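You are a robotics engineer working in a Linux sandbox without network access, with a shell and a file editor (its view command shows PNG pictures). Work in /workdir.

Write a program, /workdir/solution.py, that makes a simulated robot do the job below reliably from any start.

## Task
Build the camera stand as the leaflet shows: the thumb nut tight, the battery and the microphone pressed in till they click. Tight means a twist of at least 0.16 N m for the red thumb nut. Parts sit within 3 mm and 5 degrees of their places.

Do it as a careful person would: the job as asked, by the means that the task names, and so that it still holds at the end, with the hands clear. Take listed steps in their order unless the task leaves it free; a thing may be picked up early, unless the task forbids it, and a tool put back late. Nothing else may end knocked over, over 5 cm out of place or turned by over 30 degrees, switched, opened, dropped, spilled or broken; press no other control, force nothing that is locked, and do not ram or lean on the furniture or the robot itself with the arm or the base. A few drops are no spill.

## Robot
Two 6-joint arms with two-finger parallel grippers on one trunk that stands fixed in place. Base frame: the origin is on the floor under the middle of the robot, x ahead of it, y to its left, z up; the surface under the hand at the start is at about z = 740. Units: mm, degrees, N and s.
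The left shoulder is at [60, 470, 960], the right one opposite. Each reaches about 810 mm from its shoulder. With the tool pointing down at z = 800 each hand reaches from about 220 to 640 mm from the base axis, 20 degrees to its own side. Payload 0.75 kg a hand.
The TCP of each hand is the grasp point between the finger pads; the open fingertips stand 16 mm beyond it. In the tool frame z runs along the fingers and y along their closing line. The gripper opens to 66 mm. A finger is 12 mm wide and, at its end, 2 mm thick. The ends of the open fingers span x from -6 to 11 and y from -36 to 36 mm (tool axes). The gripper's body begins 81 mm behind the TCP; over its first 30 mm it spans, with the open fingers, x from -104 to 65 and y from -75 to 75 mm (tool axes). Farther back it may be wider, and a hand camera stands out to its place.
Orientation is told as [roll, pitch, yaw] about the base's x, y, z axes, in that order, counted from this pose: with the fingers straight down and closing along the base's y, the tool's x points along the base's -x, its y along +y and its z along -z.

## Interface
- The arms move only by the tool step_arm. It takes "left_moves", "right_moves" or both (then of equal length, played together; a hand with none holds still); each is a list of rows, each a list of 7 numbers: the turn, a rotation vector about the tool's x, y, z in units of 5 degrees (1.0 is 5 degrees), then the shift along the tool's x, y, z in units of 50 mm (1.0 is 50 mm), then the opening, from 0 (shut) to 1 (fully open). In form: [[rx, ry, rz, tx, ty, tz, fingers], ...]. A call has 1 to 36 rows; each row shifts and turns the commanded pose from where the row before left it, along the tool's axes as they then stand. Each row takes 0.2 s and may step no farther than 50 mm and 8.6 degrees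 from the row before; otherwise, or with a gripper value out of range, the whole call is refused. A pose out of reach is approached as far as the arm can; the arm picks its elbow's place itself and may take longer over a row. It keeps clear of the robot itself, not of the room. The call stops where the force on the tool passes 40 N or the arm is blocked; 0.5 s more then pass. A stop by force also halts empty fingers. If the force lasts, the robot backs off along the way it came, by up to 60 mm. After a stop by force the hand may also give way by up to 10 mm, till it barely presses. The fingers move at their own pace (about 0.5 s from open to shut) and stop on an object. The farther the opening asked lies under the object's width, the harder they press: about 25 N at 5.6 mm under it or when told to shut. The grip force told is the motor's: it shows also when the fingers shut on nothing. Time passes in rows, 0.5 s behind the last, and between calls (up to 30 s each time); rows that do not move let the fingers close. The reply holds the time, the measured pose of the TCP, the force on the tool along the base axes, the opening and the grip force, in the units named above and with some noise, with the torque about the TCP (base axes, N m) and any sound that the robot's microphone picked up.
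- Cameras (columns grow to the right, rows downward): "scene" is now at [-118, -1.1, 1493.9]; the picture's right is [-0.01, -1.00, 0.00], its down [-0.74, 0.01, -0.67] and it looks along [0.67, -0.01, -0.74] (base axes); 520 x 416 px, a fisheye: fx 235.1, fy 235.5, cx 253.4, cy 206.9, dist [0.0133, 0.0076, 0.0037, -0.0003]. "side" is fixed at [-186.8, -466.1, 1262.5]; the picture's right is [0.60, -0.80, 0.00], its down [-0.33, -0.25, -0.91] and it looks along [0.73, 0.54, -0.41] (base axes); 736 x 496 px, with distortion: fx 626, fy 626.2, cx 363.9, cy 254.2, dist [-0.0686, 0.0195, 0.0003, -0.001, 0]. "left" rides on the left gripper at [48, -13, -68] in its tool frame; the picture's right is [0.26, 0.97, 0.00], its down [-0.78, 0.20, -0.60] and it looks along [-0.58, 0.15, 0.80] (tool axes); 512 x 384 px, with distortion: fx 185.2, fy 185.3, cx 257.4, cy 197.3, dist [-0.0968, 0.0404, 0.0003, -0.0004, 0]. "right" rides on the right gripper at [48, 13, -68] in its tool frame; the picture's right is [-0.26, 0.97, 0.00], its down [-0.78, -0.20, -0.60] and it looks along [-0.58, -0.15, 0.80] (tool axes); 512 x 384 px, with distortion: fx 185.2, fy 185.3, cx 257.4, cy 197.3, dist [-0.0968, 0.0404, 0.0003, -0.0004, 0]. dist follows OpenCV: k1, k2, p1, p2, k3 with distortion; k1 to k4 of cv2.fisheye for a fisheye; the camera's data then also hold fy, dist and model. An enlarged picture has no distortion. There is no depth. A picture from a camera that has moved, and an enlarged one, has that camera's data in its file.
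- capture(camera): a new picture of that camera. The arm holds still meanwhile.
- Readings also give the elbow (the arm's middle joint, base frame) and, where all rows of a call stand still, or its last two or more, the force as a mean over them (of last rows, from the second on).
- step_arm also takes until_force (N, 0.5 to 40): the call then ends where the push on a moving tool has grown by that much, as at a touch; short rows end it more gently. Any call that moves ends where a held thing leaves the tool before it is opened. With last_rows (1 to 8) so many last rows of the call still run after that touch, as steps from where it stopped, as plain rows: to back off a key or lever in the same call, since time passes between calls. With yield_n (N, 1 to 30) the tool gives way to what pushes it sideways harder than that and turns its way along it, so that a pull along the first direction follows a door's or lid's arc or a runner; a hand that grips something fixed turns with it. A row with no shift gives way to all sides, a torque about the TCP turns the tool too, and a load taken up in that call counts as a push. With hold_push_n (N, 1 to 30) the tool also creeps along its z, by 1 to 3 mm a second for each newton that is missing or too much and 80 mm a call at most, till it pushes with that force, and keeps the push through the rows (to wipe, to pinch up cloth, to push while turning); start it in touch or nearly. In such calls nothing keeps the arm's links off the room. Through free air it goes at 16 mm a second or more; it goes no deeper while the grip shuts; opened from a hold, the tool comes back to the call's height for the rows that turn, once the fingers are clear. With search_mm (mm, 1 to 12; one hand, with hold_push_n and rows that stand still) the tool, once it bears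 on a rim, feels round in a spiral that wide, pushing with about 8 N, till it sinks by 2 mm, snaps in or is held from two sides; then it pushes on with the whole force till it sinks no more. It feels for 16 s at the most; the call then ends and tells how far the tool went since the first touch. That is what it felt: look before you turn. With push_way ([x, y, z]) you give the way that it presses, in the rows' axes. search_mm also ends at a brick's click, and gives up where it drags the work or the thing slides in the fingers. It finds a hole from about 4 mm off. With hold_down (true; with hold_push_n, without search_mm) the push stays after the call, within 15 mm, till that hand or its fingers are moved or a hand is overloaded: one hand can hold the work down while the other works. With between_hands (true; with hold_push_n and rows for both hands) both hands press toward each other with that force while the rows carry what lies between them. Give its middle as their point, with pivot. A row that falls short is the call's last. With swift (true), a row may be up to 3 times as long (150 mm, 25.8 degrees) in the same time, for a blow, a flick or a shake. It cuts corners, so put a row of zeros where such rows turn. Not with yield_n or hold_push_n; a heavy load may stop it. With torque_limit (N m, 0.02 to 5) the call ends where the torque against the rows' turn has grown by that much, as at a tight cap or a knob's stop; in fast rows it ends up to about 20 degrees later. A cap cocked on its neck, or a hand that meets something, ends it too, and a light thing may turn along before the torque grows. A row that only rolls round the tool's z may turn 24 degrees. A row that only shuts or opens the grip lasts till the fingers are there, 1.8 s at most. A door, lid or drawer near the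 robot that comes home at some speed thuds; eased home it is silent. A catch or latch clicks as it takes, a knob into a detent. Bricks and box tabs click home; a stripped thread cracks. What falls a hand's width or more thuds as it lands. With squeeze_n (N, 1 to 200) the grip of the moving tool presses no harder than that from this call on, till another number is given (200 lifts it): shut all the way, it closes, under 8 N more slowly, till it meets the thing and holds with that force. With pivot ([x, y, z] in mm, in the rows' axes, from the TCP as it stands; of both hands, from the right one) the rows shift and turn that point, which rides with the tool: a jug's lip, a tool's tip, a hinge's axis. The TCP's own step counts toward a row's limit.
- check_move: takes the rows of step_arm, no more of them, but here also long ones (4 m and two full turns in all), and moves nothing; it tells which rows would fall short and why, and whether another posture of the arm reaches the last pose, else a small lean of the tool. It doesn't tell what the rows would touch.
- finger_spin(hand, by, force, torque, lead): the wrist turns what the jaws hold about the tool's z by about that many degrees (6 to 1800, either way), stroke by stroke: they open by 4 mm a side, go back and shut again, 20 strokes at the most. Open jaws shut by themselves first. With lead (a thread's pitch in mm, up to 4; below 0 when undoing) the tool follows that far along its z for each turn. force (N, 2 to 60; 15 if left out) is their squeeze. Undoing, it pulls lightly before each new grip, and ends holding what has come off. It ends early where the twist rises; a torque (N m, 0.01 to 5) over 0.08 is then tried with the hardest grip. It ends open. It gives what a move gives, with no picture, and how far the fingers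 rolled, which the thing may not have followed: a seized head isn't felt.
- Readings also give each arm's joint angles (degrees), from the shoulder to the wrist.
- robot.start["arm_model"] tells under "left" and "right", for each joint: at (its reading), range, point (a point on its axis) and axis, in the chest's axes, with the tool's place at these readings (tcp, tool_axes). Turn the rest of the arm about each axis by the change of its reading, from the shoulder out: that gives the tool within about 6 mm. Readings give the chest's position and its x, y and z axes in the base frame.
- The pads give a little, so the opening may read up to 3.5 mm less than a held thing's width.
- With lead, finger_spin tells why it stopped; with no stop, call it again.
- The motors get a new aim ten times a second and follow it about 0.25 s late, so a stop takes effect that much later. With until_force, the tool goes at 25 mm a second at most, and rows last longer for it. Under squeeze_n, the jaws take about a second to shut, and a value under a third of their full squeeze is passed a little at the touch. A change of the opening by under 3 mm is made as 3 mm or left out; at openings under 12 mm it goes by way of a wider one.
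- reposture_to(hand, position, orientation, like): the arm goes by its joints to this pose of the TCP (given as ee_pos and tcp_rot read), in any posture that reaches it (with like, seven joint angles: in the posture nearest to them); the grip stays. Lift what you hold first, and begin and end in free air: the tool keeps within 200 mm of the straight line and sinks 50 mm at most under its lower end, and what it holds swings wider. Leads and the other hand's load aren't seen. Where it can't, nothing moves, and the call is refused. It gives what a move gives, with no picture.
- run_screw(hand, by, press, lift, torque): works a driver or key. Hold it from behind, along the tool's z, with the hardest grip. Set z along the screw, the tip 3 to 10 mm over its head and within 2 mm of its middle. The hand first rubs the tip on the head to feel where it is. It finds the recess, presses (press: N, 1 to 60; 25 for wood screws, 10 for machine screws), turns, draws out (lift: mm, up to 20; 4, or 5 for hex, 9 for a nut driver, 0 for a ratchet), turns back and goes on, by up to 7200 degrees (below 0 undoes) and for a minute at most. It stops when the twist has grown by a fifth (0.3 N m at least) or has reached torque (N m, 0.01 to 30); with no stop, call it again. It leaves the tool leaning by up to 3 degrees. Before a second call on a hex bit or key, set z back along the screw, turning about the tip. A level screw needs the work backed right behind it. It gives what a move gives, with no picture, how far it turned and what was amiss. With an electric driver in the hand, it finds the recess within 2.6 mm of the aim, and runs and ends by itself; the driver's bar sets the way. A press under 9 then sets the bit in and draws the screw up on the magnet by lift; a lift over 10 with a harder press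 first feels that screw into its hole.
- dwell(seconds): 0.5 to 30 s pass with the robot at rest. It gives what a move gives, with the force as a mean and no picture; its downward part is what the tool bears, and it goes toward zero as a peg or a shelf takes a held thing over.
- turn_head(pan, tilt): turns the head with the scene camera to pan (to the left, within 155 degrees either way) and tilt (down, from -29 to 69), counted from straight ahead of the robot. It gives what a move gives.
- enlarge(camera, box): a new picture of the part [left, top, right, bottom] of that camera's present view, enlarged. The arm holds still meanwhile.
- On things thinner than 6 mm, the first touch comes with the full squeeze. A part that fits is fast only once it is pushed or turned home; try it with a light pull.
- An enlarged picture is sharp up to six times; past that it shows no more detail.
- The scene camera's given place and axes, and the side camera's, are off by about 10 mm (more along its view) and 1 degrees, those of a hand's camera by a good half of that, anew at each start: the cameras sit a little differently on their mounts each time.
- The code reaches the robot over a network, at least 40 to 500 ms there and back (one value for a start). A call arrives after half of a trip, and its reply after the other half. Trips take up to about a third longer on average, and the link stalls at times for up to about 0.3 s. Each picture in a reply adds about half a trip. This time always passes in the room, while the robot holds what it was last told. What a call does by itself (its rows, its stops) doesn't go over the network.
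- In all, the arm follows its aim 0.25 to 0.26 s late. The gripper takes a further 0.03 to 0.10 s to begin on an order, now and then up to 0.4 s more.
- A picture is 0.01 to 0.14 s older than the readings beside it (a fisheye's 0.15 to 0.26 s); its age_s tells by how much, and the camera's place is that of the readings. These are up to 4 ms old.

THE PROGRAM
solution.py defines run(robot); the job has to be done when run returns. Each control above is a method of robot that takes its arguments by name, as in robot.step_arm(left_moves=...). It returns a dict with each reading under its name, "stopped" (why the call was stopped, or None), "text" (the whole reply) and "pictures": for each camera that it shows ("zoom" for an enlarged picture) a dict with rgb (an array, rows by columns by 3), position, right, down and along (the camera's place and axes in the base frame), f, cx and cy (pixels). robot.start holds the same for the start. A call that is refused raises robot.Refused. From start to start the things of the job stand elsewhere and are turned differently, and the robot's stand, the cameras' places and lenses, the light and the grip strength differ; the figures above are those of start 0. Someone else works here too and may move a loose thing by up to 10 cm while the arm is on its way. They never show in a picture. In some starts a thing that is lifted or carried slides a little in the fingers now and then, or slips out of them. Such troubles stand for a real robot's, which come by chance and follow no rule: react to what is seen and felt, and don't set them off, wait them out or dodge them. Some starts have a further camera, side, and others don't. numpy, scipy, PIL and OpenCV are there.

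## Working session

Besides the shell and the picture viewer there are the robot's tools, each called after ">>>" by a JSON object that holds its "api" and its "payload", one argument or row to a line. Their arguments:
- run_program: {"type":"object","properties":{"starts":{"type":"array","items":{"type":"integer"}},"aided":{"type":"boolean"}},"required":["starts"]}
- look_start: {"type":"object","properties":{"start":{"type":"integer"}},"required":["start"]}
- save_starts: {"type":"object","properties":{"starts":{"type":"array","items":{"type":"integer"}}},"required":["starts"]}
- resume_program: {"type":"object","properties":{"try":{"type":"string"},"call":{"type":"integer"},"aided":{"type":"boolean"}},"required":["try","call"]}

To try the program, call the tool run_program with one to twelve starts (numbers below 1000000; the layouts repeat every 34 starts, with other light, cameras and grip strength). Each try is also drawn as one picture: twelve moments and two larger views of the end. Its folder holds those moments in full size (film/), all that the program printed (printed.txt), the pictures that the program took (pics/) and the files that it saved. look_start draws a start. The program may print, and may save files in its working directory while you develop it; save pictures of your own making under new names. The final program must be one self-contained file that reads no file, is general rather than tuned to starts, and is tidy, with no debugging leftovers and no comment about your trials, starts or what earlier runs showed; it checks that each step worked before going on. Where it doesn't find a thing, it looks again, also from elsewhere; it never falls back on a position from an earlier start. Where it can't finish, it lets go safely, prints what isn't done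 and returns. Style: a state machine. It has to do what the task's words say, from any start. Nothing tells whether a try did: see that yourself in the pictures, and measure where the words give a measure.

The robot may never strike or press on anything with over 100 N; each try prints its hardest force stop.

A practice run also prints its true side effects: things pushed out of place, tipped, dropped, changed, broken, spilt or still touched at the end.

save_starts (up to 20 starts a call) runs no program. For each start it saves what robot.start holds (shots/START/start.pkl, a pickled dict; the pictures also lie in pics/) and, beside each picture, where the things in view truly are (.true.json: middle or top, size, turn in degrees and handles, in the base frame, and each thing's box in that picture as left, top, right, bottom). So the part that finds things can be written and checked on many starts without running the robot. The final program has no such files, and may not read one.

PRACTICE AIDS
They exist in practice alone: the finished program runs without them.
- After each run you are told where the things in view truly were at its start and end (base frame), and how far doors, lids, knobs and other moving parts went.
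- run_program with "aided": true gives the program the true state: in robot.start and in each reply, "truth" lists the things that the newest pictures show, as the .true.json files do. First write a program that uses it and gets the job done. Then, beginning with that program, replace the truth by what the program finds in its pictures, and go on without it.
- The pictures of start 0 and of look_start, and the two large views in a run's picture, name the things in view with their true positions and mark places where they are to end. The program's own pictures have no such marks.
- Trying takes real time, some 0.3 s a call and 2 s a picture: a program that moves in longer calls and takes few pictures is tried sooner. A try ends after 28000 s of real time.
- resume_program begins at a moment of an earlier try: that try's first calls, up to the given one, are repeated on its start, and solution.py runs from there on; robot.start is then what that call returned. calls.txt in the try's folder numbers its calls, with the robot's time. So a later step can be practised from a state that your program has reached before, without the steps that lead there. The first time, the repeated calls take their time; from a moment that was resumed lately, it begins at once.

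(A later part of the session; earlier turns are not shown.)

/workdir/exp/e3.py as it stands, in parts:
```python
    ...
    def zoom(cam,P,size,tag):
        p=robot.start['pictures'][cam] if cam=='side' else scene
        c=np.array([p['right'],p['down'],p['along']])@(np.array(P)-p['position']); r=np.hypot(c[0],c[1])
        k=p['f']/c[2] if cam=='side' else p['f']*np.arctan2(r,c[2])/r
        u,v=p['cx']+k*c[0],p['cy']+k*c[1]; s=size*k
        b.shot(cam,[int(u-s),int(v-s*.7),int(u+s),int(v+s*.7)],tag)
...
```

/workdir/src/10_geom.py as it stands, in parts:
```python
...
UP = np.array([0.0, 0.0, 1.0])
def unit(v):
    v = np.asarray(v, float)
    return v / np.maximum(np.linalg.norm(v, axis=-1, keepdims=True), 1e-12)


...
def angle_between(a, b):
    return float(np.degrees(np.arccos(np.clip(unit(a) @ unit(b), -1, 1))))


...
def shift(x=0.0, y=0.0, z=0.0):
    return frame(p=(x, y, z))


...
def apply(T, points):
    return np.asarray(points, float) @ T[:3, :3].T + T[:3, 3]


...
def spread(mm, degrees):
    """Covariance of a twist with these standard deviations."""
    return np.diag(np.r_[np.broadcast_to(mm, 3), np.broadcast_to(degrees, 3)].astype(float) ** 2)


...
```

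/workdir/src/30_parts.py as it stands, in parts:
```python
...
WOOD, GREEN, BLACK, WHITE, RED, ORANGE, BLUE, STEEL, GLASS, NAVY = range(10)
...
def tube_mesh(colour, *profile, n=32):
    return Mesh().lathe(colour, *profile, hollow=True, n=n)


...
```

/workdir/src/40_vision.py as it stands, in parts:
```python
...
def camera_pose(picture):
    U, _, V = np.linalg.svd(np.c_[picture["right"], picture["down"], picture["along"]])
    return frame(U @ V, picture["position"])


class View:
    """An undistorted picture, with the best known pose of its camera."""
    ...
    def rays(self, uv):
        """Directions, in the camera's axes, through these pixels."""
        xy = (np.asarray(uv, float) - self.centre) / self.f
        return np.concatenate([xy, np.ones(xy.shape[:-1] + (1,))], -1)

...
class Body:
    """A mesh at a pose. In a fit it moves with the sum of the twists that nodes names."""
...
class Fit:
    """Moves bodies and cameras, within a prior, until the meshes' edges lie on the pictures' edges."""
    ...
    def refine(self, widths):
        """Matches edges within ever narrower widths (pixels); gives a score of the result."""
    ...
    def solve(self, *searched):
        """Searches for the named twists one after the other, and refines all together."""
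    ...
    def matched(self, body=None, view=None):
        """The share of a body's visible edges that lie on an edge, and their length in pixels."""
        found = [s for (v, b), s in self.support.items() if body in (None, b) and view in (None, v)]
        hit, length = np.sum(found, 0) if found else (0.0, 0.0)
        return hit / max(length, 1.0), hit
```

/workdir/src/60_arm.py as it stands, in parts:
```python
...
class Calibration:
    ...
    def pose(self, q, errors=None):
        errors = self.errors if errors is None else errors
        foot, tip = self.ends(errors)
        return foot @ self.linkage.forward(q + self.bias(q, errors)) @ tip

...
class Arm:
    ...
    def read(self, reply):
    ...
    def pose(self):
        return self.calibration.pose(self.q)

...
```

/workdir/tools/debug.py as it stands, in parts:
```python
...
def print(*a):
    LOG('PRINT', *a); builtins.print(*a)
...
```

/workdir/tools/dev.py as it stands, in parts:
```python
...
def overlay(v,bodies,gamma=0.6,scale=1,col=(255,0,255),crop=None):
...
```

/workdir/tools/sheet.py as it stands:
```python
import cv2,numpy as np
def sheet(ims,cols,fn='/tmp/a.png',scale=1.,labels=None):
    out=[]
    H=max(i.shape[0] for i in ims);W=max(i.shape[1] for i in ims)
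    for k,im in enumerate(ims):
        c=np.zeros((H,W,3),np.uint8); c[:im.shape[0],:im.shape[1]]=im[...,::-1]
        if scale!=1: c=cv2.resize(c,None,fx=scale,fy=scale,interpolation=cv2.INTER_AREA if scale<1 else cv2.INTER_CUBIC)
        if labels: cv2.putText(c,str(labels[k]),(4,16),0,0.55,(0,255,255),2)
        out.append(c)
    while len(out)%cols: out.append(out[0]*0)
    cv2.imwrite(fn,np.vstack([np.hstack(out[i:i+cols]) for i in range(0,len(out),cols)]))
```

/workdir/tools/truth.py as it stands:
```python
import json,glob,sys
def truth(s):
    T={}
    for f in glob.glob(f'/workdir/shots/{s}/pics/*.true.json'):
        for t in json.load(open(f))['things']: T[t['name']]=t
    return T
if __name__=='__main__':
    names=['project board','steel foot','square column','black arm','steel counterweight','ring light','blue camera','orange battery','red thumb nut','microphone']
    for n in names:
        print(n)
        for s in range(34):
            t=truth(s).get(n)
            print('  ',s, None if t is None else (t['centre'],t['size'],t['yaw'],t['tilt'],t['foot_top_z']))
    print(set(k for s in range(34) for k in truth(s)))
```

```bash
cd /workdir && awk '/== plan thumb/{f=1} f' runs/023_start6/log.txt | grep -v -E "weigh#0|survey#|fit#" | cut -c1-200 | head -120
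```

```text
 382.7  320 == plan thumb nut call 128
 382.7  320   move right w 30 final tilts 34 38 [ 66.  41.  98. -56.  41. 110.] [ 40.  49.  44.  24.  61. -47.]
 382.7  320 == reach thumb nut call 128
 397.7  328   weigh#49 thumb nut 0.69 [-167.1  -41.1    1.3] t0.4 y-2 moved 1.0 3.1
 402.1  331   weigh#51 thumb nut 0.74 [-166.7  -40.9    0.9] t1.3 y-3 moved 0.6 0.9
 407.1  333   settle r from [ 1.   0.3 -0.1  0.4 -0.1 -0.4] to [-0.2  0.1 -0.9 -0.1  0.3  0.1] calls 1
 407.1  333 == grasp thumb nut call 133
 411.0  336 == carry thumb nut call 135
 422.6  347   held: off [ 0.9  1.5 24.2 -9.2  2.6  0.3] target moved [ 0.9 -2.5  0.2  0.9  0.3  0. ] grip [ 3.1 -0.3  3.6 -0.2  8.4  0.3] w 28.5
 422.6  347 == fit thumb nut call 137
 429.8  354   held: off [ 0.8  0.1 16.4 -0.1 -0.4 -0. ] target moved [-0.1 -0.2 -0.1  0.1 -0.1 -0. ] grip [ 2.9 -0.5  3.7  0.1  8.3 -0.1] w 28.5
 442.9  362   settle r from [-0.8 -0.4 -1.4  0.1  0.4  0. ] to [ 0.   0.1  0.3 -0.   0.2 -0.1] calls 8
 450.9  371     lower z 12.3 12.6 12.5 12.3 10.3 10.3 10.3 10.4 | Fz 2 2 5 7 8 7 6 8
 450.9  371       end [ 1.1  2.1 10.4] [ 1.1 -0.3 -0.4] F [2.1 2.2 8.1] M [-0.04 -0.04 -0.03] w 28.5
 454.3  376     wiggle z 9.3 | Fz 6
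 454.3  376       end [1.4 1.5 9.3] [-0.1  0.1 -0.3] F [-5.6 -4.2  5.8] M [ 0.14  0.01 -0.01] w 28.5
 454.3  376 == screw thumb nut call 156
 454.3  376    truth {'name': 'red thumb nut', 'centre': [518.0, 3.0, 937.0], 'size': [30.0, 30.0, 15.0], 'yaw': 177.0, 'tilt': 1, 'foot_top_z': [929.0, 944.0]}
 454.3  376 first 100.0 -15.265159690089778
 456.1  378   s0 a 20 z9.4 xy [-0.7  0. ] tilt 0.6 lag 0.2 e6 -0.04 F [9.5 7.8 0.8] M [0.04 0.09 0.05] Mroll 0.03 w 28.5
 457.7  382   s0 a 40 z9.8 xy [-1.5  0.3] tilt 0.2 lag -0.1 e6 0.18 F [-5.8 -6.   2.8] M [ 0.26 -0.02  0.03] Mroll 0.12 w 28.5
 459.3  384   s0 a 60 z9.8 xy [-1.6  0.5] tilt 0.1 lag -0.4 e6 -0.39 F [-4.  -6.1  1.8] M [ 0.24 -0.13  0.15] Mroll 0.03 w 28.5
 460.9  386   s0 a 80 z10.0 xy [-1.3  0.8] tilt 0.2 lag -0.3 e6 -0.00 F [ -5.1 -10.7   0.7] M [0.17 0.   0.13] Mroll 0.04 w 28.5
 462.4  389   s0 a 85 z10.1 xy [-1.7  0.8] tilt 0.3 lag -0.2 e6 -0.10 F [-5.7 -9.9  1. ] M [ 0.07 -0.19  0.14] Mroll -0.03 w 28.5
 462.4  389    truth {'name': 'red thumb nut', 'centre': [516.0, 3.0, 936.0], 'size': [30.0, 30.0, 15.0], 'yaw': 92.0, 'tilt': 1, 'foot_top_z': [929.0, 944.0]}
 481.1  398   settle r from [ 0.8 -1.1 -1.5 -0.   0.  -0. ] to [-0.3 -0.1 -0.9 -0.   0.3  0. ] calls 7
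 482.4  400 regrip 100.19194670115762 100.0 28.9
 484.0  402   s1 a 20 z10.9 xy [-0.5 -0.8] tilt 0.5 lag 0.4 e6 -0.01 F [10.6  6.9  1.3] M [0.06 0.1  0.07] Mroll 0.03 w 28.9
 485.6  404   s1 a 40 z10.7 xy [-0.7 -0.7] tilt 0.5 lag 0.4 e6 0.40 F [ 7.2  8.7 -0.2] M [0.01 0.12 0.07] Mroll 0.02 w 28.9
 487.2  406   s1 a 60 z11.2 xy [-1.   0.1] tilt 0.1 lag 0.1 e6 0.15 F [-5.9 -7.2  3.4] M [0.24 0.   0.08] Mroll 0.09 w 28.9
 488.8  408   s1 a 80 z11.2 xy [-1.8  0.4] tilt 0.0 lag -0.0 e6 -0.22 F [-4.1 -7.2  2.5] M [ 0.33 -0.09  0.14] Mroll 0.12 w 28.9
 490.4  410   s1 a100 z11.5 xy [-2.1  0.9] tilt 0.3 lag 0.2 e6 -0.47 F [ -6.3 -11.1   1.1] M [ 0.1  -0.09  0.17] Mroll -0.03 w 28.9
 490.4  411    truth {'name': 'red thumb nut', 'centre': [517.0, 3.0, 936.0], 'size': [30.0, 30.0, 15.0], 'yaw': -9.0, 'tilt': 1, 'foot_top_z': [928.0, 944.0]}
 503.4  417   settle r from [-0.  -1.1 -2.2 -0.1  0.3  0.1] to [-0.3  0.1  0.8  0.2 -0.   0.5] calls 3
 504.8  419 regrip 99.8360789069855 100.0 28.5
 506.4  421   s2 a 20 z10.6 xy [-0.  -0.4] tilt 0.6 lag 0.5 e6 -0.55 F [9.2 8.1 1.7] M [-0.09  0.27  0.12] Mroll 0.08 w 28.5
 508.0  423   s2 a 40 z11.0 xy [-0.4 -0.4] tilt 0.2 lag 0.3 e6 0.10 F [ 3.9  4.6 -0.1] M [ 0.09 -0.04 -0.06] Mroll 0.06 w 28.5
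 509.6  425   s2 a 60 z11.1 xy [-1.1 -0.1] tilt 0.3 lag 0.1 e6 0.26 F [-6.2 -6.7  1.9] M [ 0.25 -0.01  0.06] Mroll 0.10 w 28.5
 511.2  427   s2 a 80 z11.1 xy [-1.6 -0. ] tilt 0.2 lag 0.0 e6 -0.13 F [-4.9 -8.8  1.1] M [ 0.2  -0.05  0.17] Mroll 0.02 w 28.5
 512.8  430   s2 a100 z11.5 xy [-1.2  1.2] tilt 0.3 lag 0.4 e6 0.34 F [ -6.  -10.2   1. ] M [ 0.13 -0.09  0.19] Mroll -0.03 w 28.5
 512.8  430    truth {'name': 'red thumb nut', 'centre': [518.0, 3.0, 936.0], 'size': [30.0, 30.0, 15.0], 'yaw': -108.0, 'tilt': 1, 'foot_top_z': [928.0, 944.0]}
 523.0  436   settle r from [-0.3  0.3 -5.  -0.1  0.3  0.1] to [ 0.2 -0.2  0.9 -0.3  0.1  0. ] calls 1
 524.4  437 regrip 99.61883977885861 100.0 28.9
 526.0  440   s3 a 20 z10.4 xy [-0.5 -0.6] tilt 0.3 lag 0.1 e6 -0.20 F [8.3 6.5 1.2] M [-0.06  0.26  0.11] Mroll 0.09 w 28.9
 527.6  442   s3 a 40 z10.7 xy [-0.7 -0.2] tilt 0.3 lag 0.3 e6 0.19 F [7.6 7.5 1.8] M [-0.04  0.27  0.06] Mroll 0.10 w 28.9
 529.2  445   s3 a 60 z10.9 xy [-0.5  0.8] tilt 0.3 lag -0.1 e6 0.14 F [-5.7 -6.9  2.2] M [0.26 0.04 0.05] Mroll 0.14 w 28.9
 530.9  447   s3 a 80 z11.0 xy [-2.1  0.1] tilt 0.2 lag -0.1 e6 -0.27 F [-5.9 -7.   0.7] M [ 0.23 -0.14  0.13] Mroll 0.05 w 28.9
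 532.4  449   s3 a100 z11.3 xy [-1.8  1.1] tilt 0.3 lag -0.0 e6 -0.23 F [ -7.  -10.    0.5] M [ 0.14 -0.16  0.13] Mroll 0.03 w 28.9
 532.4  450    truth {'name': 'red thumb nut', 'centre': [517.0, 3.0, 935.0], 'size': [30.0, 30.0, 15.0], 'yaw': 151.0, 'tilt': 1, 'foot_top_z': [928.0, 943.0]}
 542.7  455   settle r from [ 0.4 -0.1 -1.5 -0.1  0.  -0.1] to [-0.1  0.1 -1.  -0.  -0.   0.1] calls 1
 544.1  457 regrip 100.01422251311162 100.0 28.5
 545.7  460   s4 a 20 z12.2 xy [-0.6 -1. ] tilt 0.3 lag 0.1 e6 0.12 F [9.3 7.  1.7] M [-0.07  0.28  0.14] Mroll 0.08 w 28.5
 547.3  462   s4 a 40 z12.4 xy [-1.1 -0.8] tilt 0.2 lag 0.1 e6 -0.11 F [7.2 6.1 0. ] M [0.07 0.06 0.04] Mroll 0.04 w 28.5
 548.9  465   s4 a 60 z12.6 xy [-1.6 -0.1] tilt 0.1 lag 0.1 e6 -0.07 F [-5.  -6.7  3.1] M [0.2  0.03 0.05] Mroll 0.10 w 28.5
 550.4  467   s4 a 80 z12.5 xy [-1.1  0.3] tilt 0.4 lag -0.1 e6 0.15 F [-5.4 -7.7  2.8] M [ 0.22 -0.03  0.11] Mroll 0.08 w 28.5
 552.0  470   s4 a100 z12.8 xy [-1.5  0.8] tilt 0.5 lag 0.5 e6 -0.09 F [ -6.5 -10.1   1.1] M [ 0.16 -0.04  0.16] Mroll 0.01 w 28.5
 552.0  471    truth {'name': 'red thumb nut', 'centre': [518.0, 3.0, 935.0], 'size': [30.0, 30.0, 15.0], 'yaw': 51.0, 'tilt': 1, 'foot_top_z': [927.0, 943.0]}
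 562.3  477   settle r from [ 0.1 -0.7 -0.6 -0.1  0.  -0.1] to [-0.1 -0.  -0.3  0.1 -0.  -0. ] calls 1
 563.7  479 regrip 99.54697285873813 100.0 28.5
 565.2  481   s5 a 20 z12.9 xy [-1.6 -1.1] tilt 0.5 lag 0.1 e6 0.14 F [10.5  7.6  0.9] M [-0.05  0.21  0.13] Mroll 0.04 w 28.5
 566.8  484   s5 a 40 z13.0 xy [-1.9 -1.1] tilt 0.2 lag 0.2 e6 0.24 F [9.1 8.2 0.5] M [-0.03  0.22  0.07] Mroll 0.07 w 28.5
 568.4  486   s5 a 60 z13.2 xy [-1.3  0. ] tilt 0.2 lag -0.0 e6 0.01 F [-2.5 -3.5  1.5] M [0.22 0.02 0.06] Mroll 0.10 w 28.5
 570.0  488   s5 a 80 z13.4 xy [-2.1  0.3] tilt 0.2 lag 0.1 e6 -0.24 F [-5.3 -8.2  1.3] M [ 0.26 -0.02  0.15] Mroll 0.08 w 28.5
 571.6  490   s5 a100 z13.5 xy [-1.2  1.1] tilt 0.6 lag 0.2 e6 0.41 F [ -7.4 -10.6   0.6] M [ 0.18 -0.04  0.16] Mroll 0.03 w 28.5
 571.6  491    truth {'name': 'red thumb nut', 'centre': [518.0, 3.0, 935.0], 'size': [30.0, 30.0, 15.0], 'yaw': -49.0, 'tilt': 1, 'foot_top_z': [927.0, 942.0]}
 581.9  496   settle r from [ 0.2 -0.2 -4.5 -0.3  0.2 -0.2] to [-0.1 -0.   0.5 -0.1 -0.1  0.3] calls 1
 583.2  497 regrip 99.83651759394101 100.0 28.5
 584.8  499   s6 a 20 z12.7 xy [-1.  -1.1] tilt 0.3 lag 0.4 e6 0.03 F [9.9 7.5 1.4] M [-0.05  0.23  0.09] Mroll 0.08 w 28.5
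 586.4  502   s6 a 40 z12.8 xy [-1.3 -0.9] tilt 0.3 lag 0.3 e6 0.11 F [8.1 7.8 1. ] M [0.06 0.21 0.02] Mroll 0.13 w 28.5
 588.0  504   s6 a 60 z13.1 xy [-2.5  0.1] tilt 0.3 lag 0.0 e6 -0.18 F [-3.5 -4.1  2.2] M [0.1  0.18 0.  ] Mroll 0.13 w 28.5
 589.6  506   s6 a 80 z13.3 xy [-2.5  0.2] tilt 0.2 lag -0.0 e6 -0.52 F [-5.5 -7.1  0.3] M [ 0.22 -0.11  0.18] Mroll 0.02 w 28.5
 591.2  509   s6 a100 z13.6 xy [-1.9  1. ] tilt 0.5 lag 0.2 e6 -0.09 F [-5.5 -9.4  0.4] M [ 0.2  -0.06  0.21] Mroll 0.01 w 28.5
 591.2  509    truth {'name': 'red thumb nut', 'centre': [517.0, 3.0, 934.0], 'size': [30.0, 30.0, 15.0], 'yaw': -149.0, 'tilt': 1, 'foot_top_z': [926.0, 942.0]}
 603.2  516   settle r from [ 0.2 -0.3 -3.2 -0.3  0.2 -0.1] to [-0.1  0.3 -0.7 -0.   0.3 -0. ] calls 2
 604.6  517 regrip 99.81860057704066 100.0 28.9
 606.2  520   s7 a 20 z14.2 xy [-0.2 -0.4] tilt 0.3 lag 0.2 e6 0.08 F [8.4 6.2 2.2] M [0.04 0.16 0.09] Mroll 0.05 w 28.9
 607.8  522   s7 a 40 z14.6 xy [ 0.2 -0.4] tilt 0.2 lag 0.3 e6 0.84 F [8.5 8.2 1.5] M [-0.03  0.22  0.03] Mroll 0.10 w 28.9
 609.4  524   s7 a 60 z14.5 xy [-0.7  0.1] tilt 0.4 lag -0.1 e6 0.19 F [-6.1 -5.8  1.5] M [0.24 0.03 0.06] Mroll 0.11 w 28.9
 611.0  526   s7 a 80 z14.5 xy [-2.1  0.4] tilt 0.4 lag -0.1 e6 -0.32 F [-6.  -8.1  1.3] M [ 0.15 -0.13  0.1 ] Mroll 0.01 w 28.9
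 612.6  528   s7 a100 z14.8 xy [-1.3  1.3] tilt 0.5 lag -0.0 e6 -0.02 F [ -6.  -10.3   1.4] M [ 0.15 -0.02  0.15] Mroll 0.01 w 28.9
 612.6  529    truth {'name': 'red thumb nut', 'centre': [518.0, 3.0, 934.0], 'size': [30.0, 30.0, 15.0], 'yaw': 110.0, 'tilt': 1, 'foot_top_z': [926.0, 942.0]}
 631.4  538   settle r from [ 0.8 -0.6 -1.5 -0.1 -0.3  0.1] to [-0.3 -0.3  0.8 -0.2  0.   0.1] calls 7
 632.8  539 regrip 100.02013381707312 100.0 28.1
 634.4  541   s8 a 20 z13.3 xy [-1.3 -1. ] tilt 0.6 lag 0.5 e6 0.67 F [9.6 9.1 2. ] M [0.   0.16 0.12] Mroll 0.02 w 28.5
 636.0  543   s8 a 40 z14.0 xy [-1.9 -0.8] tilt 0.1 lag 0.2 e6 0.20 F [5.4 4.  1. ] M [0.15 0.04 0.01] Mroll 0.08 w 28.5
 637.5  545   s8 a 60 z14.2 xy [-2.4  0.9] tilt 0.5 lag -0.2 e6 -0.49 F [-4.6 -7.   2.9] M [0.29 0.   0.05] Mroll 0.14 w 28.5
 639.1  547   s8 a 80 z14.2 xy [-2.   1.3] tilt 0.5 lag -0.0 e6 -0.51 F [-5.7 -6.7  1.4] M [0.29 0.02 0.15] Mroll 0.11 w 28.5
 640.7  550   s8 a100 z14.7 xy [-1.8  1.4] tilt 0.8 lag -0.1 e6 -0.72 F [ -4.8 -10.6   2. ] M [ 0.34 -0.06  0.17] Mroll 0.14 w 28.9
 640.7  550    truth {'name': 'red thumb nut', 'centre': [517.0, 3.0, 934.0], 'size': [30.0, 30.0, 15.0], 'yaw': 13.0, 'tilt': 1, 'foot_top_z': [926.0, 941.0]}
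 652.4  556   settle r from [ 0.6 -0.7 -1.8 -0.   0.  -0.1] to [-0.2 -0.  -1.1  0.3 -0.   0.2] calls 2
 653.8  557 regrip 100.11598237532336 100.0 0.0
 655.4  558   s9 a 20 z12.0 xy [-1.2 -2.7] tilt 0.8 lag 0.4 e6 0.13 F [ 8.9  7.  -0.5] M [-0.02  0.09  0.06] Mroll 0.01 w 0.0
 657.1  560   s9 a 40 z11.6 xy [-0.9 -2.1] tilt 0.7 lag 0.5 e6 0.65 F [7.5 6.5 1.2] M [-0.01  0.04  0.06] Mroll -0.02 w 0.0
 658.7  562   s9 a 60 z12.2 xy [-1.8 -1.6] tilt 0.4 lag 0.5 e6 0.15 F [-4.1 -6.7  2.3] M [ 0.18 -0.05  0.06] Mroll 0.05 w 0.0
 660.3  564   s9 a 80 z11.9 xy [-1.6 -0.3] tilt 0.1 lag 0.2 e6 -0.26 F [-5.  -7.   1.7] M [0.18 0.01 0.12] Mroll 0.05 w 0.0
 661.9  566   s9 a100 z12.0 xy [-1.   0.9] tilt 0.4 lag -0.2 e6 -0.06 F [ -5.5 -10.5   1.6] M [ 0.16 -0.02  0.11] Mroll 0.05 w 0.0
 661.9  567    truth {'name': 'red thumb nut', 'centre': [518.0, 3.0, 934.0], 'size': [30.0, 30.0, 15.0], 'yaw': 12.0, 'tilt': 1, 'foot_top_z': [926.0, 941.0]}
 672.3  572   settle r from [ 0.7 -0.6 -4.2 -0.3  0.2 -0.2] to [ 0.   0.2 -0.2  0.1 -0.   0.3] calls 1
 673.7  573 regrip 100.15114896778222 100.0 28.5
 675.2  576   s10 a 20 z13.6 xy [-0.6 -0.8] tilt 0.5 lag 0.3 e6 -0.21 F [7.4 6.3 0.6] M [0.04 0.07 0.05] Mroll 0.02 w 28.5
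 676.8  578   s10 a 40 z13.7 xy [-0.4 -0.2] tilt 0.3 lag 0.4 e6 0.23 F [7.9 6.8 2.4] M [-0.04  0.22  0.06] Mroll 0.07 w 28.5
 678.4  580   s10 a 60 z14.0 xy [-1.3  0.2] tilt 0.3 lag 0.2 e6 0.18 F [-5.2 -7.8  2.1] M [ 0.22 -0.04  0.07] Mroll 0.07 w 28.5
 680.0  581   s10 a 80 z14.1 xy [-1.8  0.2] tilt 0.2 lag 0.3 e6 0.23 F [-5.7 -7.7  0.2] M [ 0.25 -0.09  0.16] Mroll 0.05 w 28.5
 681.6  583   s10 a100 z14.4 xy [-1.4  0.8] tilt 0.3 lag 0.3 e6 -0.06 F [ -5.8 -10.4   1.4] M [ 0.18 -0.03  0.15] Mroll 0.04 w 28.5
 681.6  584    truth {'name': 'red thumb nut', 'centre': [518.0, 3.0, 933.0], 'size': [30.0, 30.0, 15.0], 'yaw': -86.0, 'tilt': 1, 'foot_top_z': [926.0, 941.0]}
 701.6  594   settle r from [ 0.5 -1.5 -0.2 -0.1  0.1 -0.1] to [-0.5  0.2 -3.1  0.4  0.4 -0. ] calls 8
 703.2  595 regrip 99.72792598285822 100.0 0.0
 704.8  596   s11 a 20 z13.0 xy [-0.1 -2.8] tilt 0.8 lag 0.3 e6 0.14 F [10.6  9.  -0.9] M [-0.02  0.18  0.1 ] Mroll 0.04 w 0.0
 706.4  598   s11 a 40 z11.7 xy [-0.5 -1.9] tilt 0.6 lag 0.4 e6 0.44 F [ 6.3  7.2 -1.3] M [ 0.06 -0.05 -0.01] Mroll 0.00 w 0.0
 708.0  600   s11 a 60 z11.6 xy [-0.5 -1.6] tilt 0.3 lag 0.4 e6 0.56 F [-5.  -6.1  2. ] M [ 0.21 -0.08  0.07] Mroll 0.04 w 0.0
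 709.6  602   s11 a 80 z11.2 xy [-1.8 -0.9] tilt 0.1 lag 0.1 e6 -0.23 F [-4.7 -8.1  2.4] M [0.19 0.   0.11] Mroll 0.06 w 0.0
 711.2  604   s11 a100 z11.3 xy [-0.7  0.8] tilt 0.6 lag 0.3 e6 0.37 F [ -6.7 -10.2   1.3] M [ 0.12 -0.02  0.14] Mroll -0.00 w 0.0
 711.2  604    truth {'name': 'red thumb nut', 'centre': [518.0, 3.0, 933.0], 'size': [30.0, 30.0, 15.0], 'yaw': -87.0, 'tilt': 1, 'foot_top_z': [926.0, 941.0]}
 722.8  611   settle r from [ 0.6 -1.  -1.7 -0.1  0.  -0.2] to [-0.4 -0.1  0.9  0.2 -0.1  0.1] calls 2
 724.2  612 regrip 99.67100055339769 100.0 28.9
 725.8  614   s12 a 20 z10.6 xy [-2.2 -1.2] tilt 0.6 lag 0.5 e6 -0.04 F [11.6  9.5 -1. ] M [-0.09  0.09  0.1 ] Mroll -0.03 w 28.9
 727.6  617   s12 a 40 z10.8 xy [-2.3 -0.9] tilt 0.5 lag 0.5 e6 -0.07 F [8.  7.7 0. ] M [-0.03  0.22  0.07] Mroll 0.07 w 28.9
 729.2  619   s12 a 60 z11.1 xy [-3.  -0.2] tilt 0.3 lag -0.1 e6 -0.67 F [-6.  -6.5  1. ] M [ 0.22 -0.05  0.07] Mroll 0.06 w 28.9
 730.8  622   s12 a 80 z10.9 xy [-2.3  0.3] tilt 0.5 lag 0.0 e6 0.04 F [-4.5 -7.9  0.8] M [ 0.28 -0.01  0.18] Mroll 0.08 w 28.9
 732.4  624   s12 a100 z11.2 xy [-1.7  1.1] tilt 0.5 lag 0.0 e6 -0.05 F [ -5.8 -10.4  -0.3] M [ 0.28 -0.07  0.14] Mroll 0.12 w 28.9
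```

```bash
cd /workdir && ls runs/023_start1 && grep -n -E "^ *(25[0-9]|1[89][0-9]|20[0-9])" runs/023_start1/calls.txt | head -40 | cut -c1-200; ls runs/023_start1/s; python3 - <<'X'
import cv2,numpy as np,glob
ims=[cv2.imread(glob.glob('runs/023_start1/o/%03d*'%k)[0]) for k in (51,56,58)]
cv2.imwrite('/tmp/a.png',np.vstack([i[:384,:1024] for i in ims]))
X
```

```text
calls.txt
film
film.png
log.txt
o
pics
printed.txt
s
solution.py
180:180 382.5 s step_arm
181:181 383.7 s step_arm
182:182 385.1 s step_arm
183:183 386.2 s step_arm
184:184 387.4 s step_arm
185:185 388.6 s step_arm
186:186 389.8 s step_arm
187:187 391.0 s step_arm
188:188 392.1 s step_arm
189:189 393.3 s step_arm
190:190 394.5 s step_arm
191:191 395.7 s step_arm
192:192 396.9 s step_arm
193:193 398.5 s step_arm
194:194 401.9 s step_arm
195:195 402.2 s enlarge
196:196 402.6 s enlarge
197:197 403.0 s enlarge
198:198 413.3 s step_arm
199:199 415.7 s step_arm
200:200 416.0 s enlarge
201:201 416.4 s enlarge
202:202 416.9 s enlarge
203:203 429.6 s step_arm
204:204 429.9 s enlarge
205:205 430.3 s enlarge
206:206 434.9 s step_arm
207:207 435.2 s enlarge
208:208 435.6 s enlarge
209:209 439.1 s step_arm
250:250 525.1 s step_arm
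251:251 526.3 s step_arm
252:252 527.5 s step_arm
253:253 529.1 s step_arm
254:254 532.5 s step_arm
255:255 540.6 s step_arm
256:256 545.8 s step_arm
257:257 546.1 s enlarge
258:258 546.5 s enlarge
259:259 547.0 s enlarge
0036_plan_batt.pkl
0053_fit_batt.pkl
0074_press_batt.pkl
0088_plan_colu.pkl
0102_fit_colu.pkl
0148_plan_arm.pkl
0164_fit_arm.pkl
0202_plan_thum.pkl
0220_plan_thum.pkl
```

View /tmp/a.png

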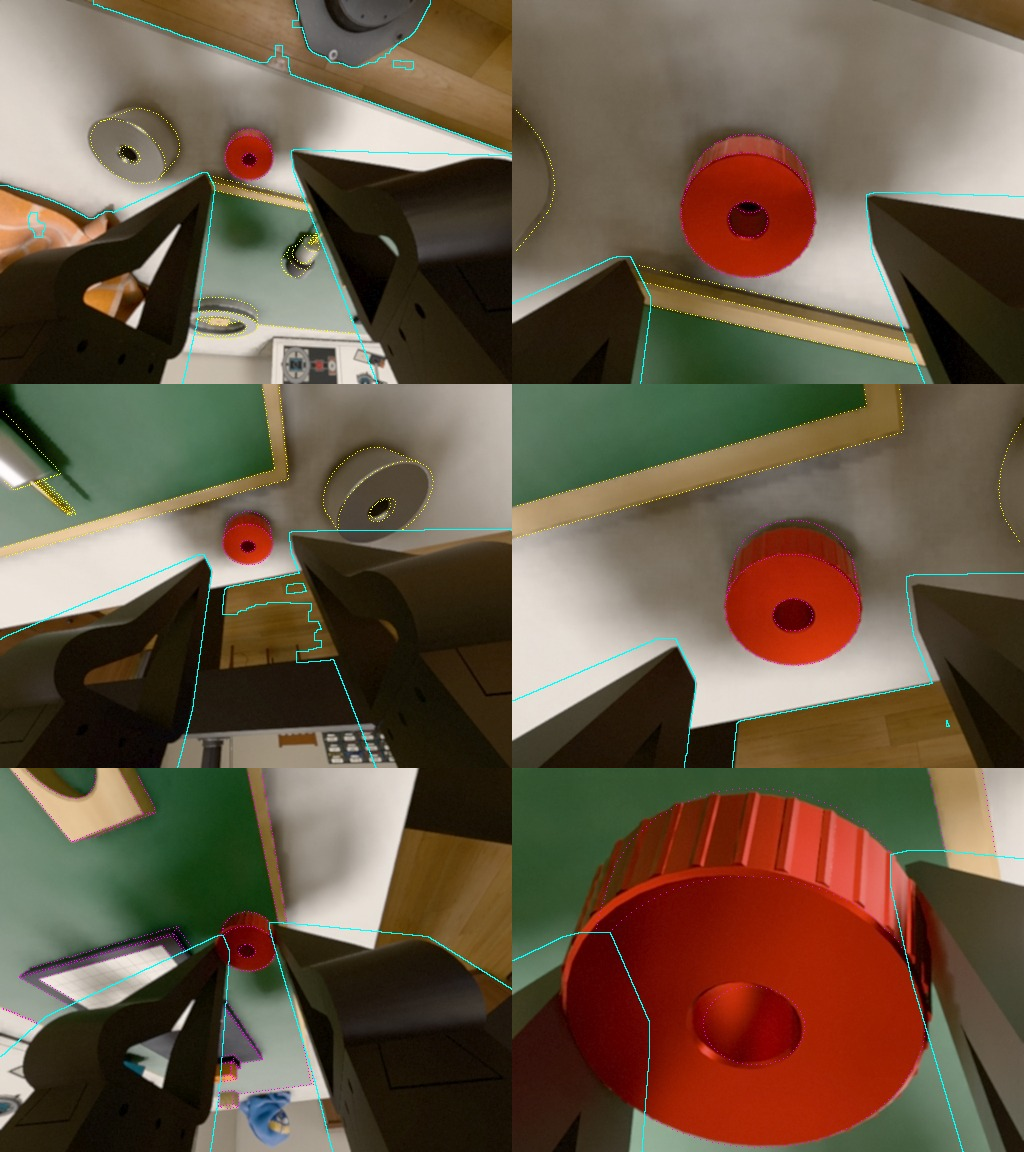

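```bash
cd /workdir && ls runs/023_start6/pics | tail -60 | tr '\n' ' '; sed -n 209,213p runs/023_start1/calls.txt; python3 - <<'X'
import cv2,numpy as np,glob
fs=sorted(glob.glob('runs/023_start6/o/*'))
print(fs[47:58])
ims=[cv2.imread(glob.glob('runs/023_start6/o/%03d*'%k)[0]) for k in (52,54)]
cv2.imwrite('/tmp/a.png',np.vstack([i[:520,:1544] for i in ims]))
X
```

```text
317_right.json 317_right.png 328_right.json 328_right.png 340_right.json 340_right.png 352_right.json 352_right.png 364_right.json 364_right.png 382_right.json 382_right.png 395_right.json 395_right.png 406_right.json 406_right.png 425_right.json 425_right.png 438_right.json 438_right.png 449_right.json 449_right.png 453_zoom.json 453_zoom.png 454_zoom.json 454_zoom.png 455_zoom.json 455_zoom.png 462_zoom.json 462_zoom.png 463_zoom.json 463_zoom.png 464_zoom.json 464_zoom.png 467_zoom.json 467_zoom.png 468_zoom.json 468_zoom.png 470_zoom.json 470_zoom.png 471_zoom.json 471_zoom.png 480_zoom.json 480_zoom.png 481_zoom.json 481_zoom.png 482_zoom.json 482_zoom.png 516_zoom.json 516_zoom.png 517_zoom.json 517_zoom.png 518_zoom.json 518_zoom.png 519_zoom.json 519_zoom.png 520_zoom.json 520_zoom.png 521_zoom.json 521_zoom.png 209 439.1 s step_arm
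210 440.8 s step_arm
211 442.4 s step_arm
212 443.6 s step_arm
213 445.0 s step_arm
['runs/023_start6/o/048_fit.jpg', 'runs/023_start6/o/049_weigh.jpg', 'runs/023_start6/o/050_fit.jpg', 'runs/023_start6/o/051_weigh.jpg', 'runs/023_start6/o/052_fit.jpg', 'runs/023_start6/o/053_fit.jpg', 'runs/023_start6/o/054_fit.jpg', 'runs/023_start6/o/055_weigh.jpg', 'runs/023_start6/o/056_weigh.jpg', 'runs/023_start6/o/057_survey.jpg', 'runs/023_start6/o/058_fit.jpg']
```

View /tmp/a.png

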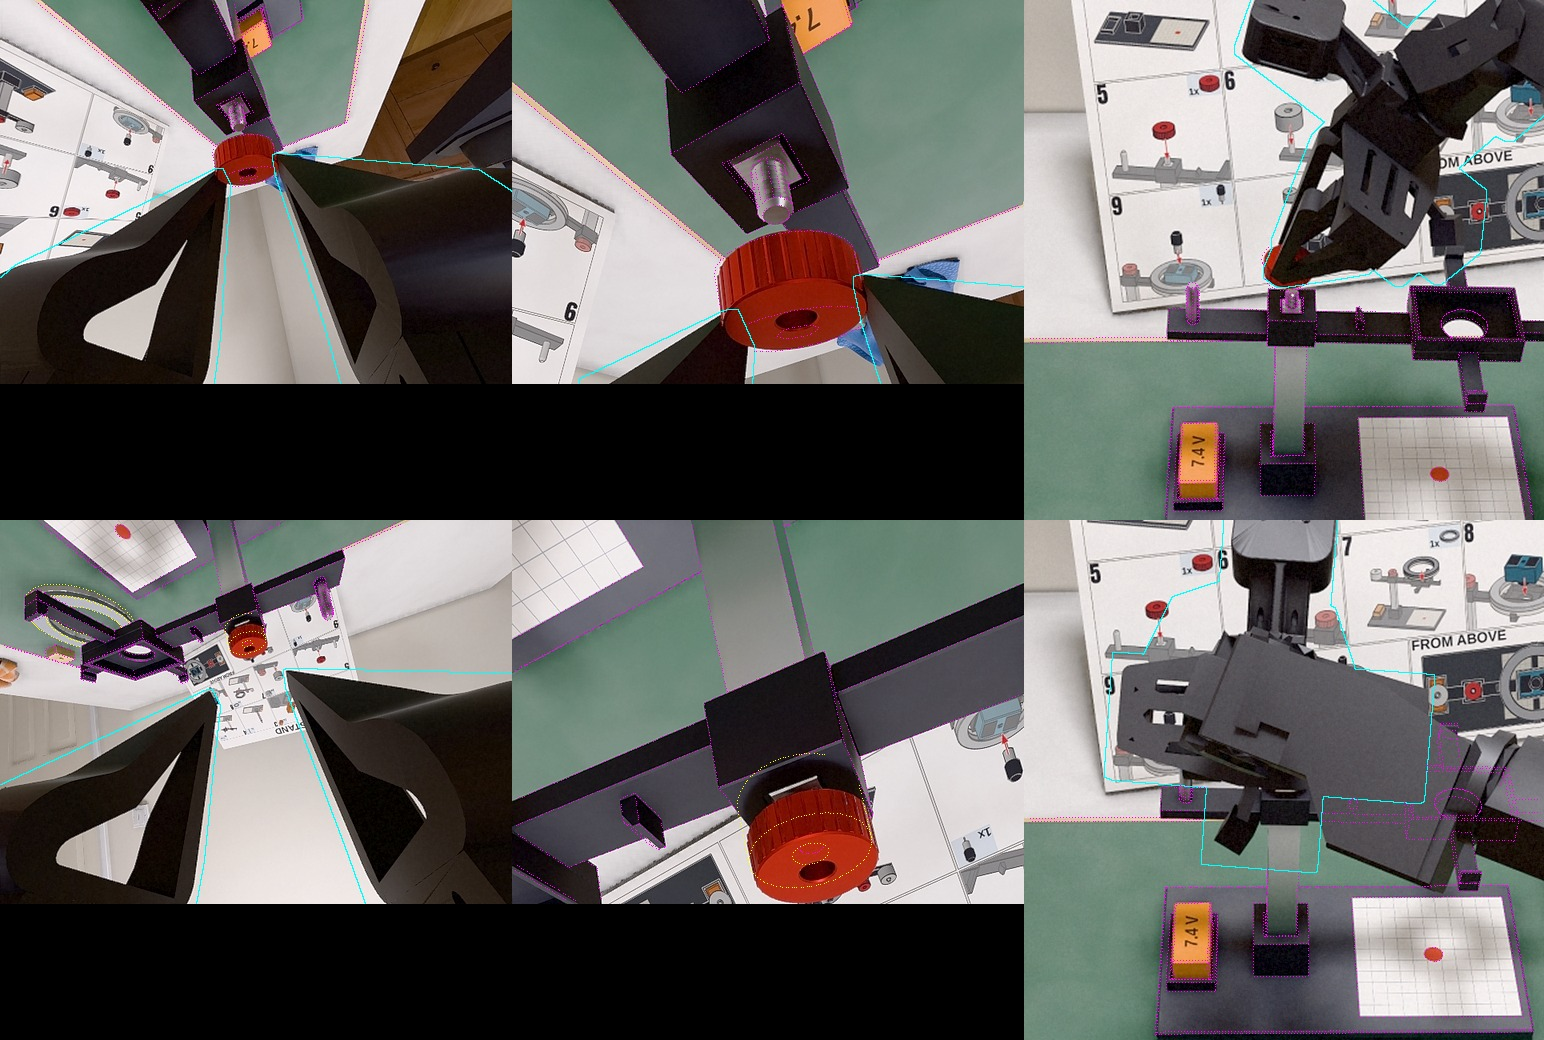

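```bash
cd /workdir && ls runs/023_start1/pics | tail -24 | tr '\n' ' '; ls runs/023_start6/pics | grep png | sed -n '45,70p' | tr '\n' ' '; cat runs/023_start1/pics/242_zoom.json | head -c 600; python3 - <<'X'
import cv2,numpy as np,glob
fs=sorted(glob.glob('runs/023_start1/pics/*zoom.png'))
a=cv2.imread(fs[-4]); b=cv2.imread('runs/023_start6/pics/454_zoom.png')[170:384,200:485]
g=lambda i:(255*(i/255.)**0.65).astype(np.uint8)
cv2.imwrite('/tmp/a.png',np.hstack([cv2.resize(g(a),(768,576),interpolation=cv2.INTER_CUBIC),cv2.resize(g(b),(768,576),interpolation=cv2.INTER_CUBIC)]))
print(fs[-4])
X
```

```text
253_zoom.json 253_zoom.png 254_zoom.json 254_zoom.png 255_zoom.json 255_zoom.png 258_zoom.json 258_zoom.png 259_zoom.json 259_zoom.png 261_zoom.json 261_zoom.png 262_zoom.json 262_zoom.png 278_zoom.json 278_zoom.png 279_zoom.json 279_zoom.png 295_zoom.json 295_zoom.png 296_zoom.json 296_zoom.png 297_zoom.json 297_zoom.png 120_zoom.png 121_zoom.png 122_zoom.png 131_zoom.png 132_zoom.png 133_zoom.png 161_zoom.png 162_zoom.png 163_zoom.png 167_zoom.png 168_zoom.png 169_zoom.png 173_zoom.png 174_zoom.png 176_zoom.png 177_zoom.png 187_zoom.png 188_zoom.png 189_zoom.png 194_zoom.png 195_zoom.png 196_zoom.png 217_zoom.png 218_zoom.png 219_zoom.png 223_zoom.png {"position": [297.4, -267.4, 849.7], "right": [-0.1523, 0.9881, 0.023], "down": [0.7837, 0.1066, 0.6119], "along": [0.6022, 0.1112, -0.7906], "f": 488.5, "cx": 256.7, "cy": 325.3, "age_s": 0.028}runs/023_start1/pics/279_zoom.png
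```

View /tmp/a.png

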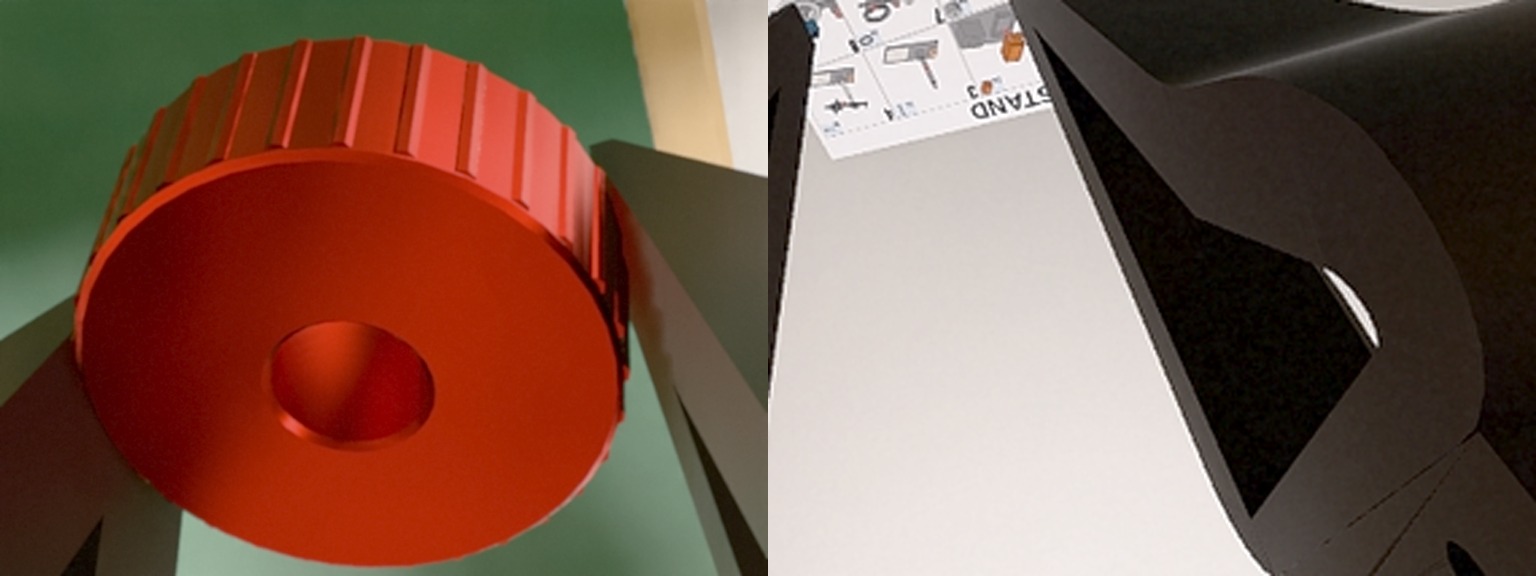

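```bash
cd /workdir && cat > exp/nutfit.py <<'X'
exec(open('/workdir/tools/dev.py').read())
def load(f):
    p=json.load(open(f+'.json')); p['rgb']=cv2.imread(f+'.png')[...,::-1].copy(); return p
p=load('runs/023_start1/pics/279_zoom'); 
v=View(p,camera_pose(p)); print(p['f'],p['position'])
c=apply(v.pose,v.rays(np.array([235.,255]))*62)
def mesh(h,b,rb,ch): return tube_mesh(RED,(15,0),(15,h-b),(15-b,h),(rb+ch,h),(rb,h-ch),(rb,0),n=48)
best=None
for d in (62,66,70,74):
    c=apply(v.pose,unit(v.rays(np.array([235.,255])))*d)
    b=Body(mesh(15,.5,4.3,.5),shift(*(c-15*UP)),('p',)); f=Fit([v],[b],{'p':spread(3,3)},c).solve('p').solve('p'); print(d,f.matched(),b.pose[:3,3],angle_between(b.pose[:3,2],UP))
    if best is None or f.matched()[0]>best[0]: best=f.matched()[0],b.pose
P=[15,.5,4.3,.5]; T=best[1]
def score(P):
    b=Body(mesh(*P),T@shift(z=15-P[0]),('p',)); f=Fit([v],[b],{'p':spread(1,1)},c,count=900); f.refine((4,3,2)); s=f.refine((2,1.4,1)); return f.matched()[0],b
for it in range(2):
  for k,vals in enumerate(([14,14.5,15,15.5],[.3,.45,.6,.8],[4,4.15,4.3,4.5],[.3,.45,.6,.8])):
    r=[score(P[:k]+[x]+P[k+1:])[0] for x in vals]; P[k]=vals[int(np.argmax(r))]; print(k,np.array(r),P)
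s,b=score(P); print(b.pose,angle_between(b.pose[:3,2],UP))
cv2.imwrite('/tmp/a.png',overlay(v,[b],scale=2,col=(255,255,0))[...,::-1])
X
OMP_NUM_THREADS=1 python3 exp/nutfit.py
```

```text
1060.6 [385.2, -65.1, 858.2]
62 (np.float64(0.14259751785749314), np.float64(433.34996134663464)) [401.65 -14.33 774.56] 11.22549297675251
66 (np.float64(0.13336490933069114), np.float64(413.04255521610946)) [401.26 -14.28 774.96] 11.384565781839141
70 (np.float64(0.6679615246765701), np.float64(2001.9057356013218)) [401.14 -14.28 775.81] 10.008286012604916
74 (np.float64(0.6607082996785522), np.float64(1978.623113640855)) [401.09 -14.29 775.85] 9.985054278560824
0 [0.66 0.66 0.67 0.67] [15, 0.5, 4.3, 0.5]
1 [0.58 0.67 0.62 0.55] [15, 0.45, 4.3, 0.5]
2 [0.55 0.61 0.67 0.6 ] [15, 0.45, 4.3, 0.5]
3 [0.63 0.68 0.63 0.56] [15, 0.45, 4.3, 0.45]
0 [0.67 0.67 0.68 0.68] [15.5, 0.45, 4.3, 0.45]
1 [0.58 0.68 0.63 0.57] [15.5, 0.45, 4.3, 0.45]
2 [0.55 0.6  0.68 0.61] [15.5, 0.45, 4.3, 0.45]
3 [0.63 0.68 0.63 0.56] [15.5, 0.45, 4.3, 0.45]
[[  0.98  -0.11   0.17 400.93]
 [  0.11   0.99  -0.   -14.1 ]
 [ -0.17   0.02   0.98 775.2 ]
 [  0.     0.     0.     1.  ]] 10.00394496976434
```

View /tmp/a.png

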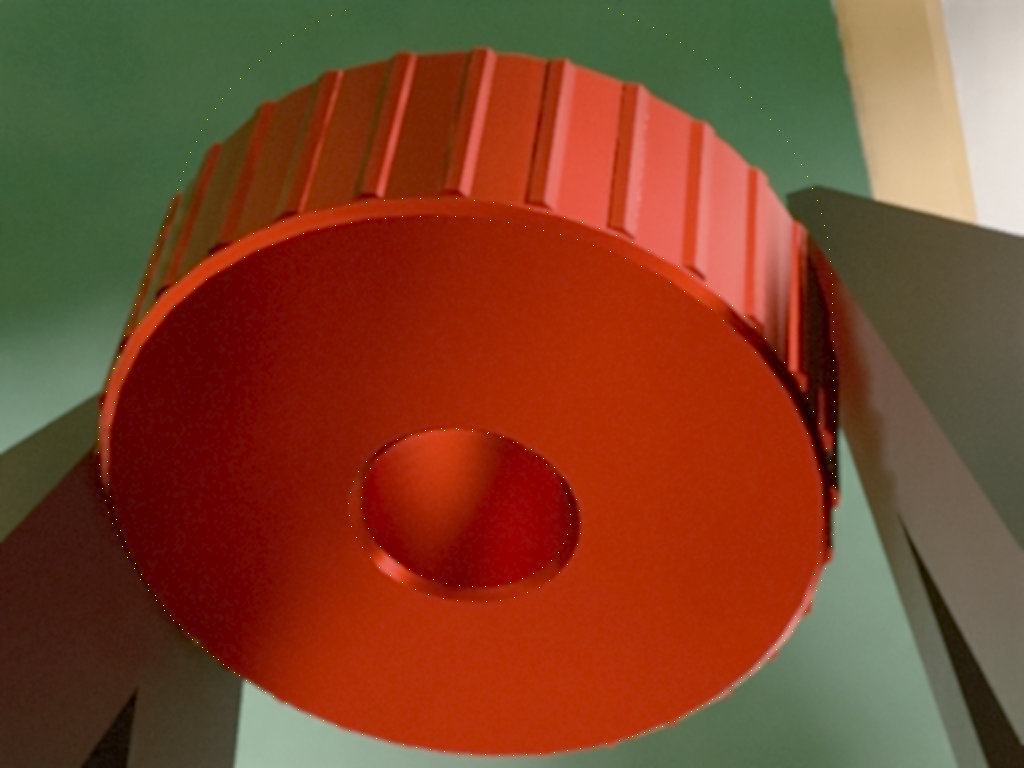

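```bash
cd /workdir && cat >> exp/nutfit.py <<'X'
T=b.pose@shift(z=P[0]-15)
for z0 in np.arange(2,6.1,.5):
    m=tube_mesh(RED,(15,z0),(15,14.55),(14.55,15),(4.75,15),(4.3,14.55),(4.3,z0),n=48)
    bb=Body(m,T,('p',)); f=Fit([v],[bb],{'p':spread(.1,.1)},c,count=900); f.refine((2,1.4,1)); print(z0,f.matched()[0])
X
OMP_NUM_THREADS=1 python3 exp/nutfit.py | tail -9; python3 - <<'X'
import cv2,numpy as np,glob
g=lambda i:(255*(i/255.)**0.65).astype(np.uint8)
a=cv2.imread('runs/023_start6/pics/455_zoom.png'); b=cv2.imread('runs/023_start6/pics/464_zoom.png'); c=cv2.imread('runs/023_start6/pics/517_zoom.png');d=cv2.imread('runs/023_start6/pics/449_right.png')
cv2.imwrite('/tmp/a.png',np.hstack([cv2.resize(g(i),(int(i.shape[1]*384/i.shape[0]),384)) for i in (a,b,c,d)]))
X
```

```text
2.0 0.6662437234537383
2.5 0.6684916388697054
3.0 0.671236491452184
3.5 0.6746432687860122
4.0 0.7101723424095591
4.5 0.7607119900067802
5.0 0.7012015505573891
5.5 0.6770587363262707
6.0 0.6688139242605898
```

View /tmp/a.png

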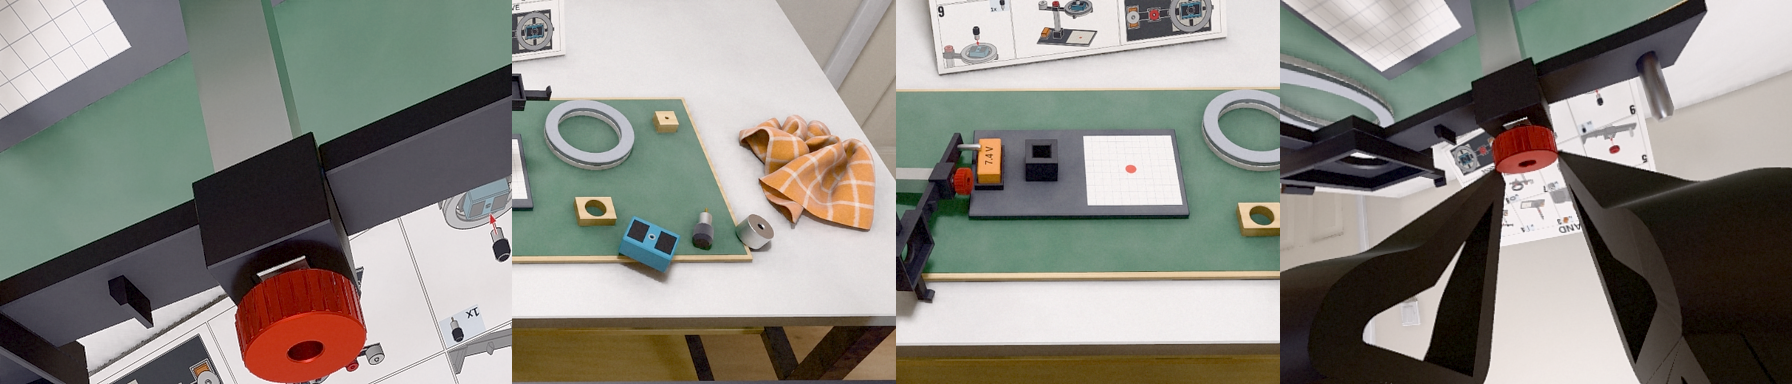

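```bash
cd /workdir && python3 - <<'X'
import cv2,numpy as np,glob
g=lambda i:(255*(i/255.)**0.6).astype(np.uint8)
out=[]
for f in ('516','517','519','520'):
    c=cv2.imread('runs/023_start6/pics/%s_zoom.png'%f); m=(c[...,2].astype(int)-c[...,1]>90)&(c[...,1]<70)
    n,l,s,ce=cv2.connectedComponentsWithStats(m.astype(np.uint8)); k=1+np.argmax(s[1:,4]); x,y=ce[k].astype(int)
    out.append(cv2.resize(g(c[max(y-30,0):y+30,max(x-30,0):x+30]),(360,360),interpolation=cv2.INTER_CUBIC))
cv2.imwrite('/tmp/a.png',np.hstack(out))
X
```

```text
(no output)
```

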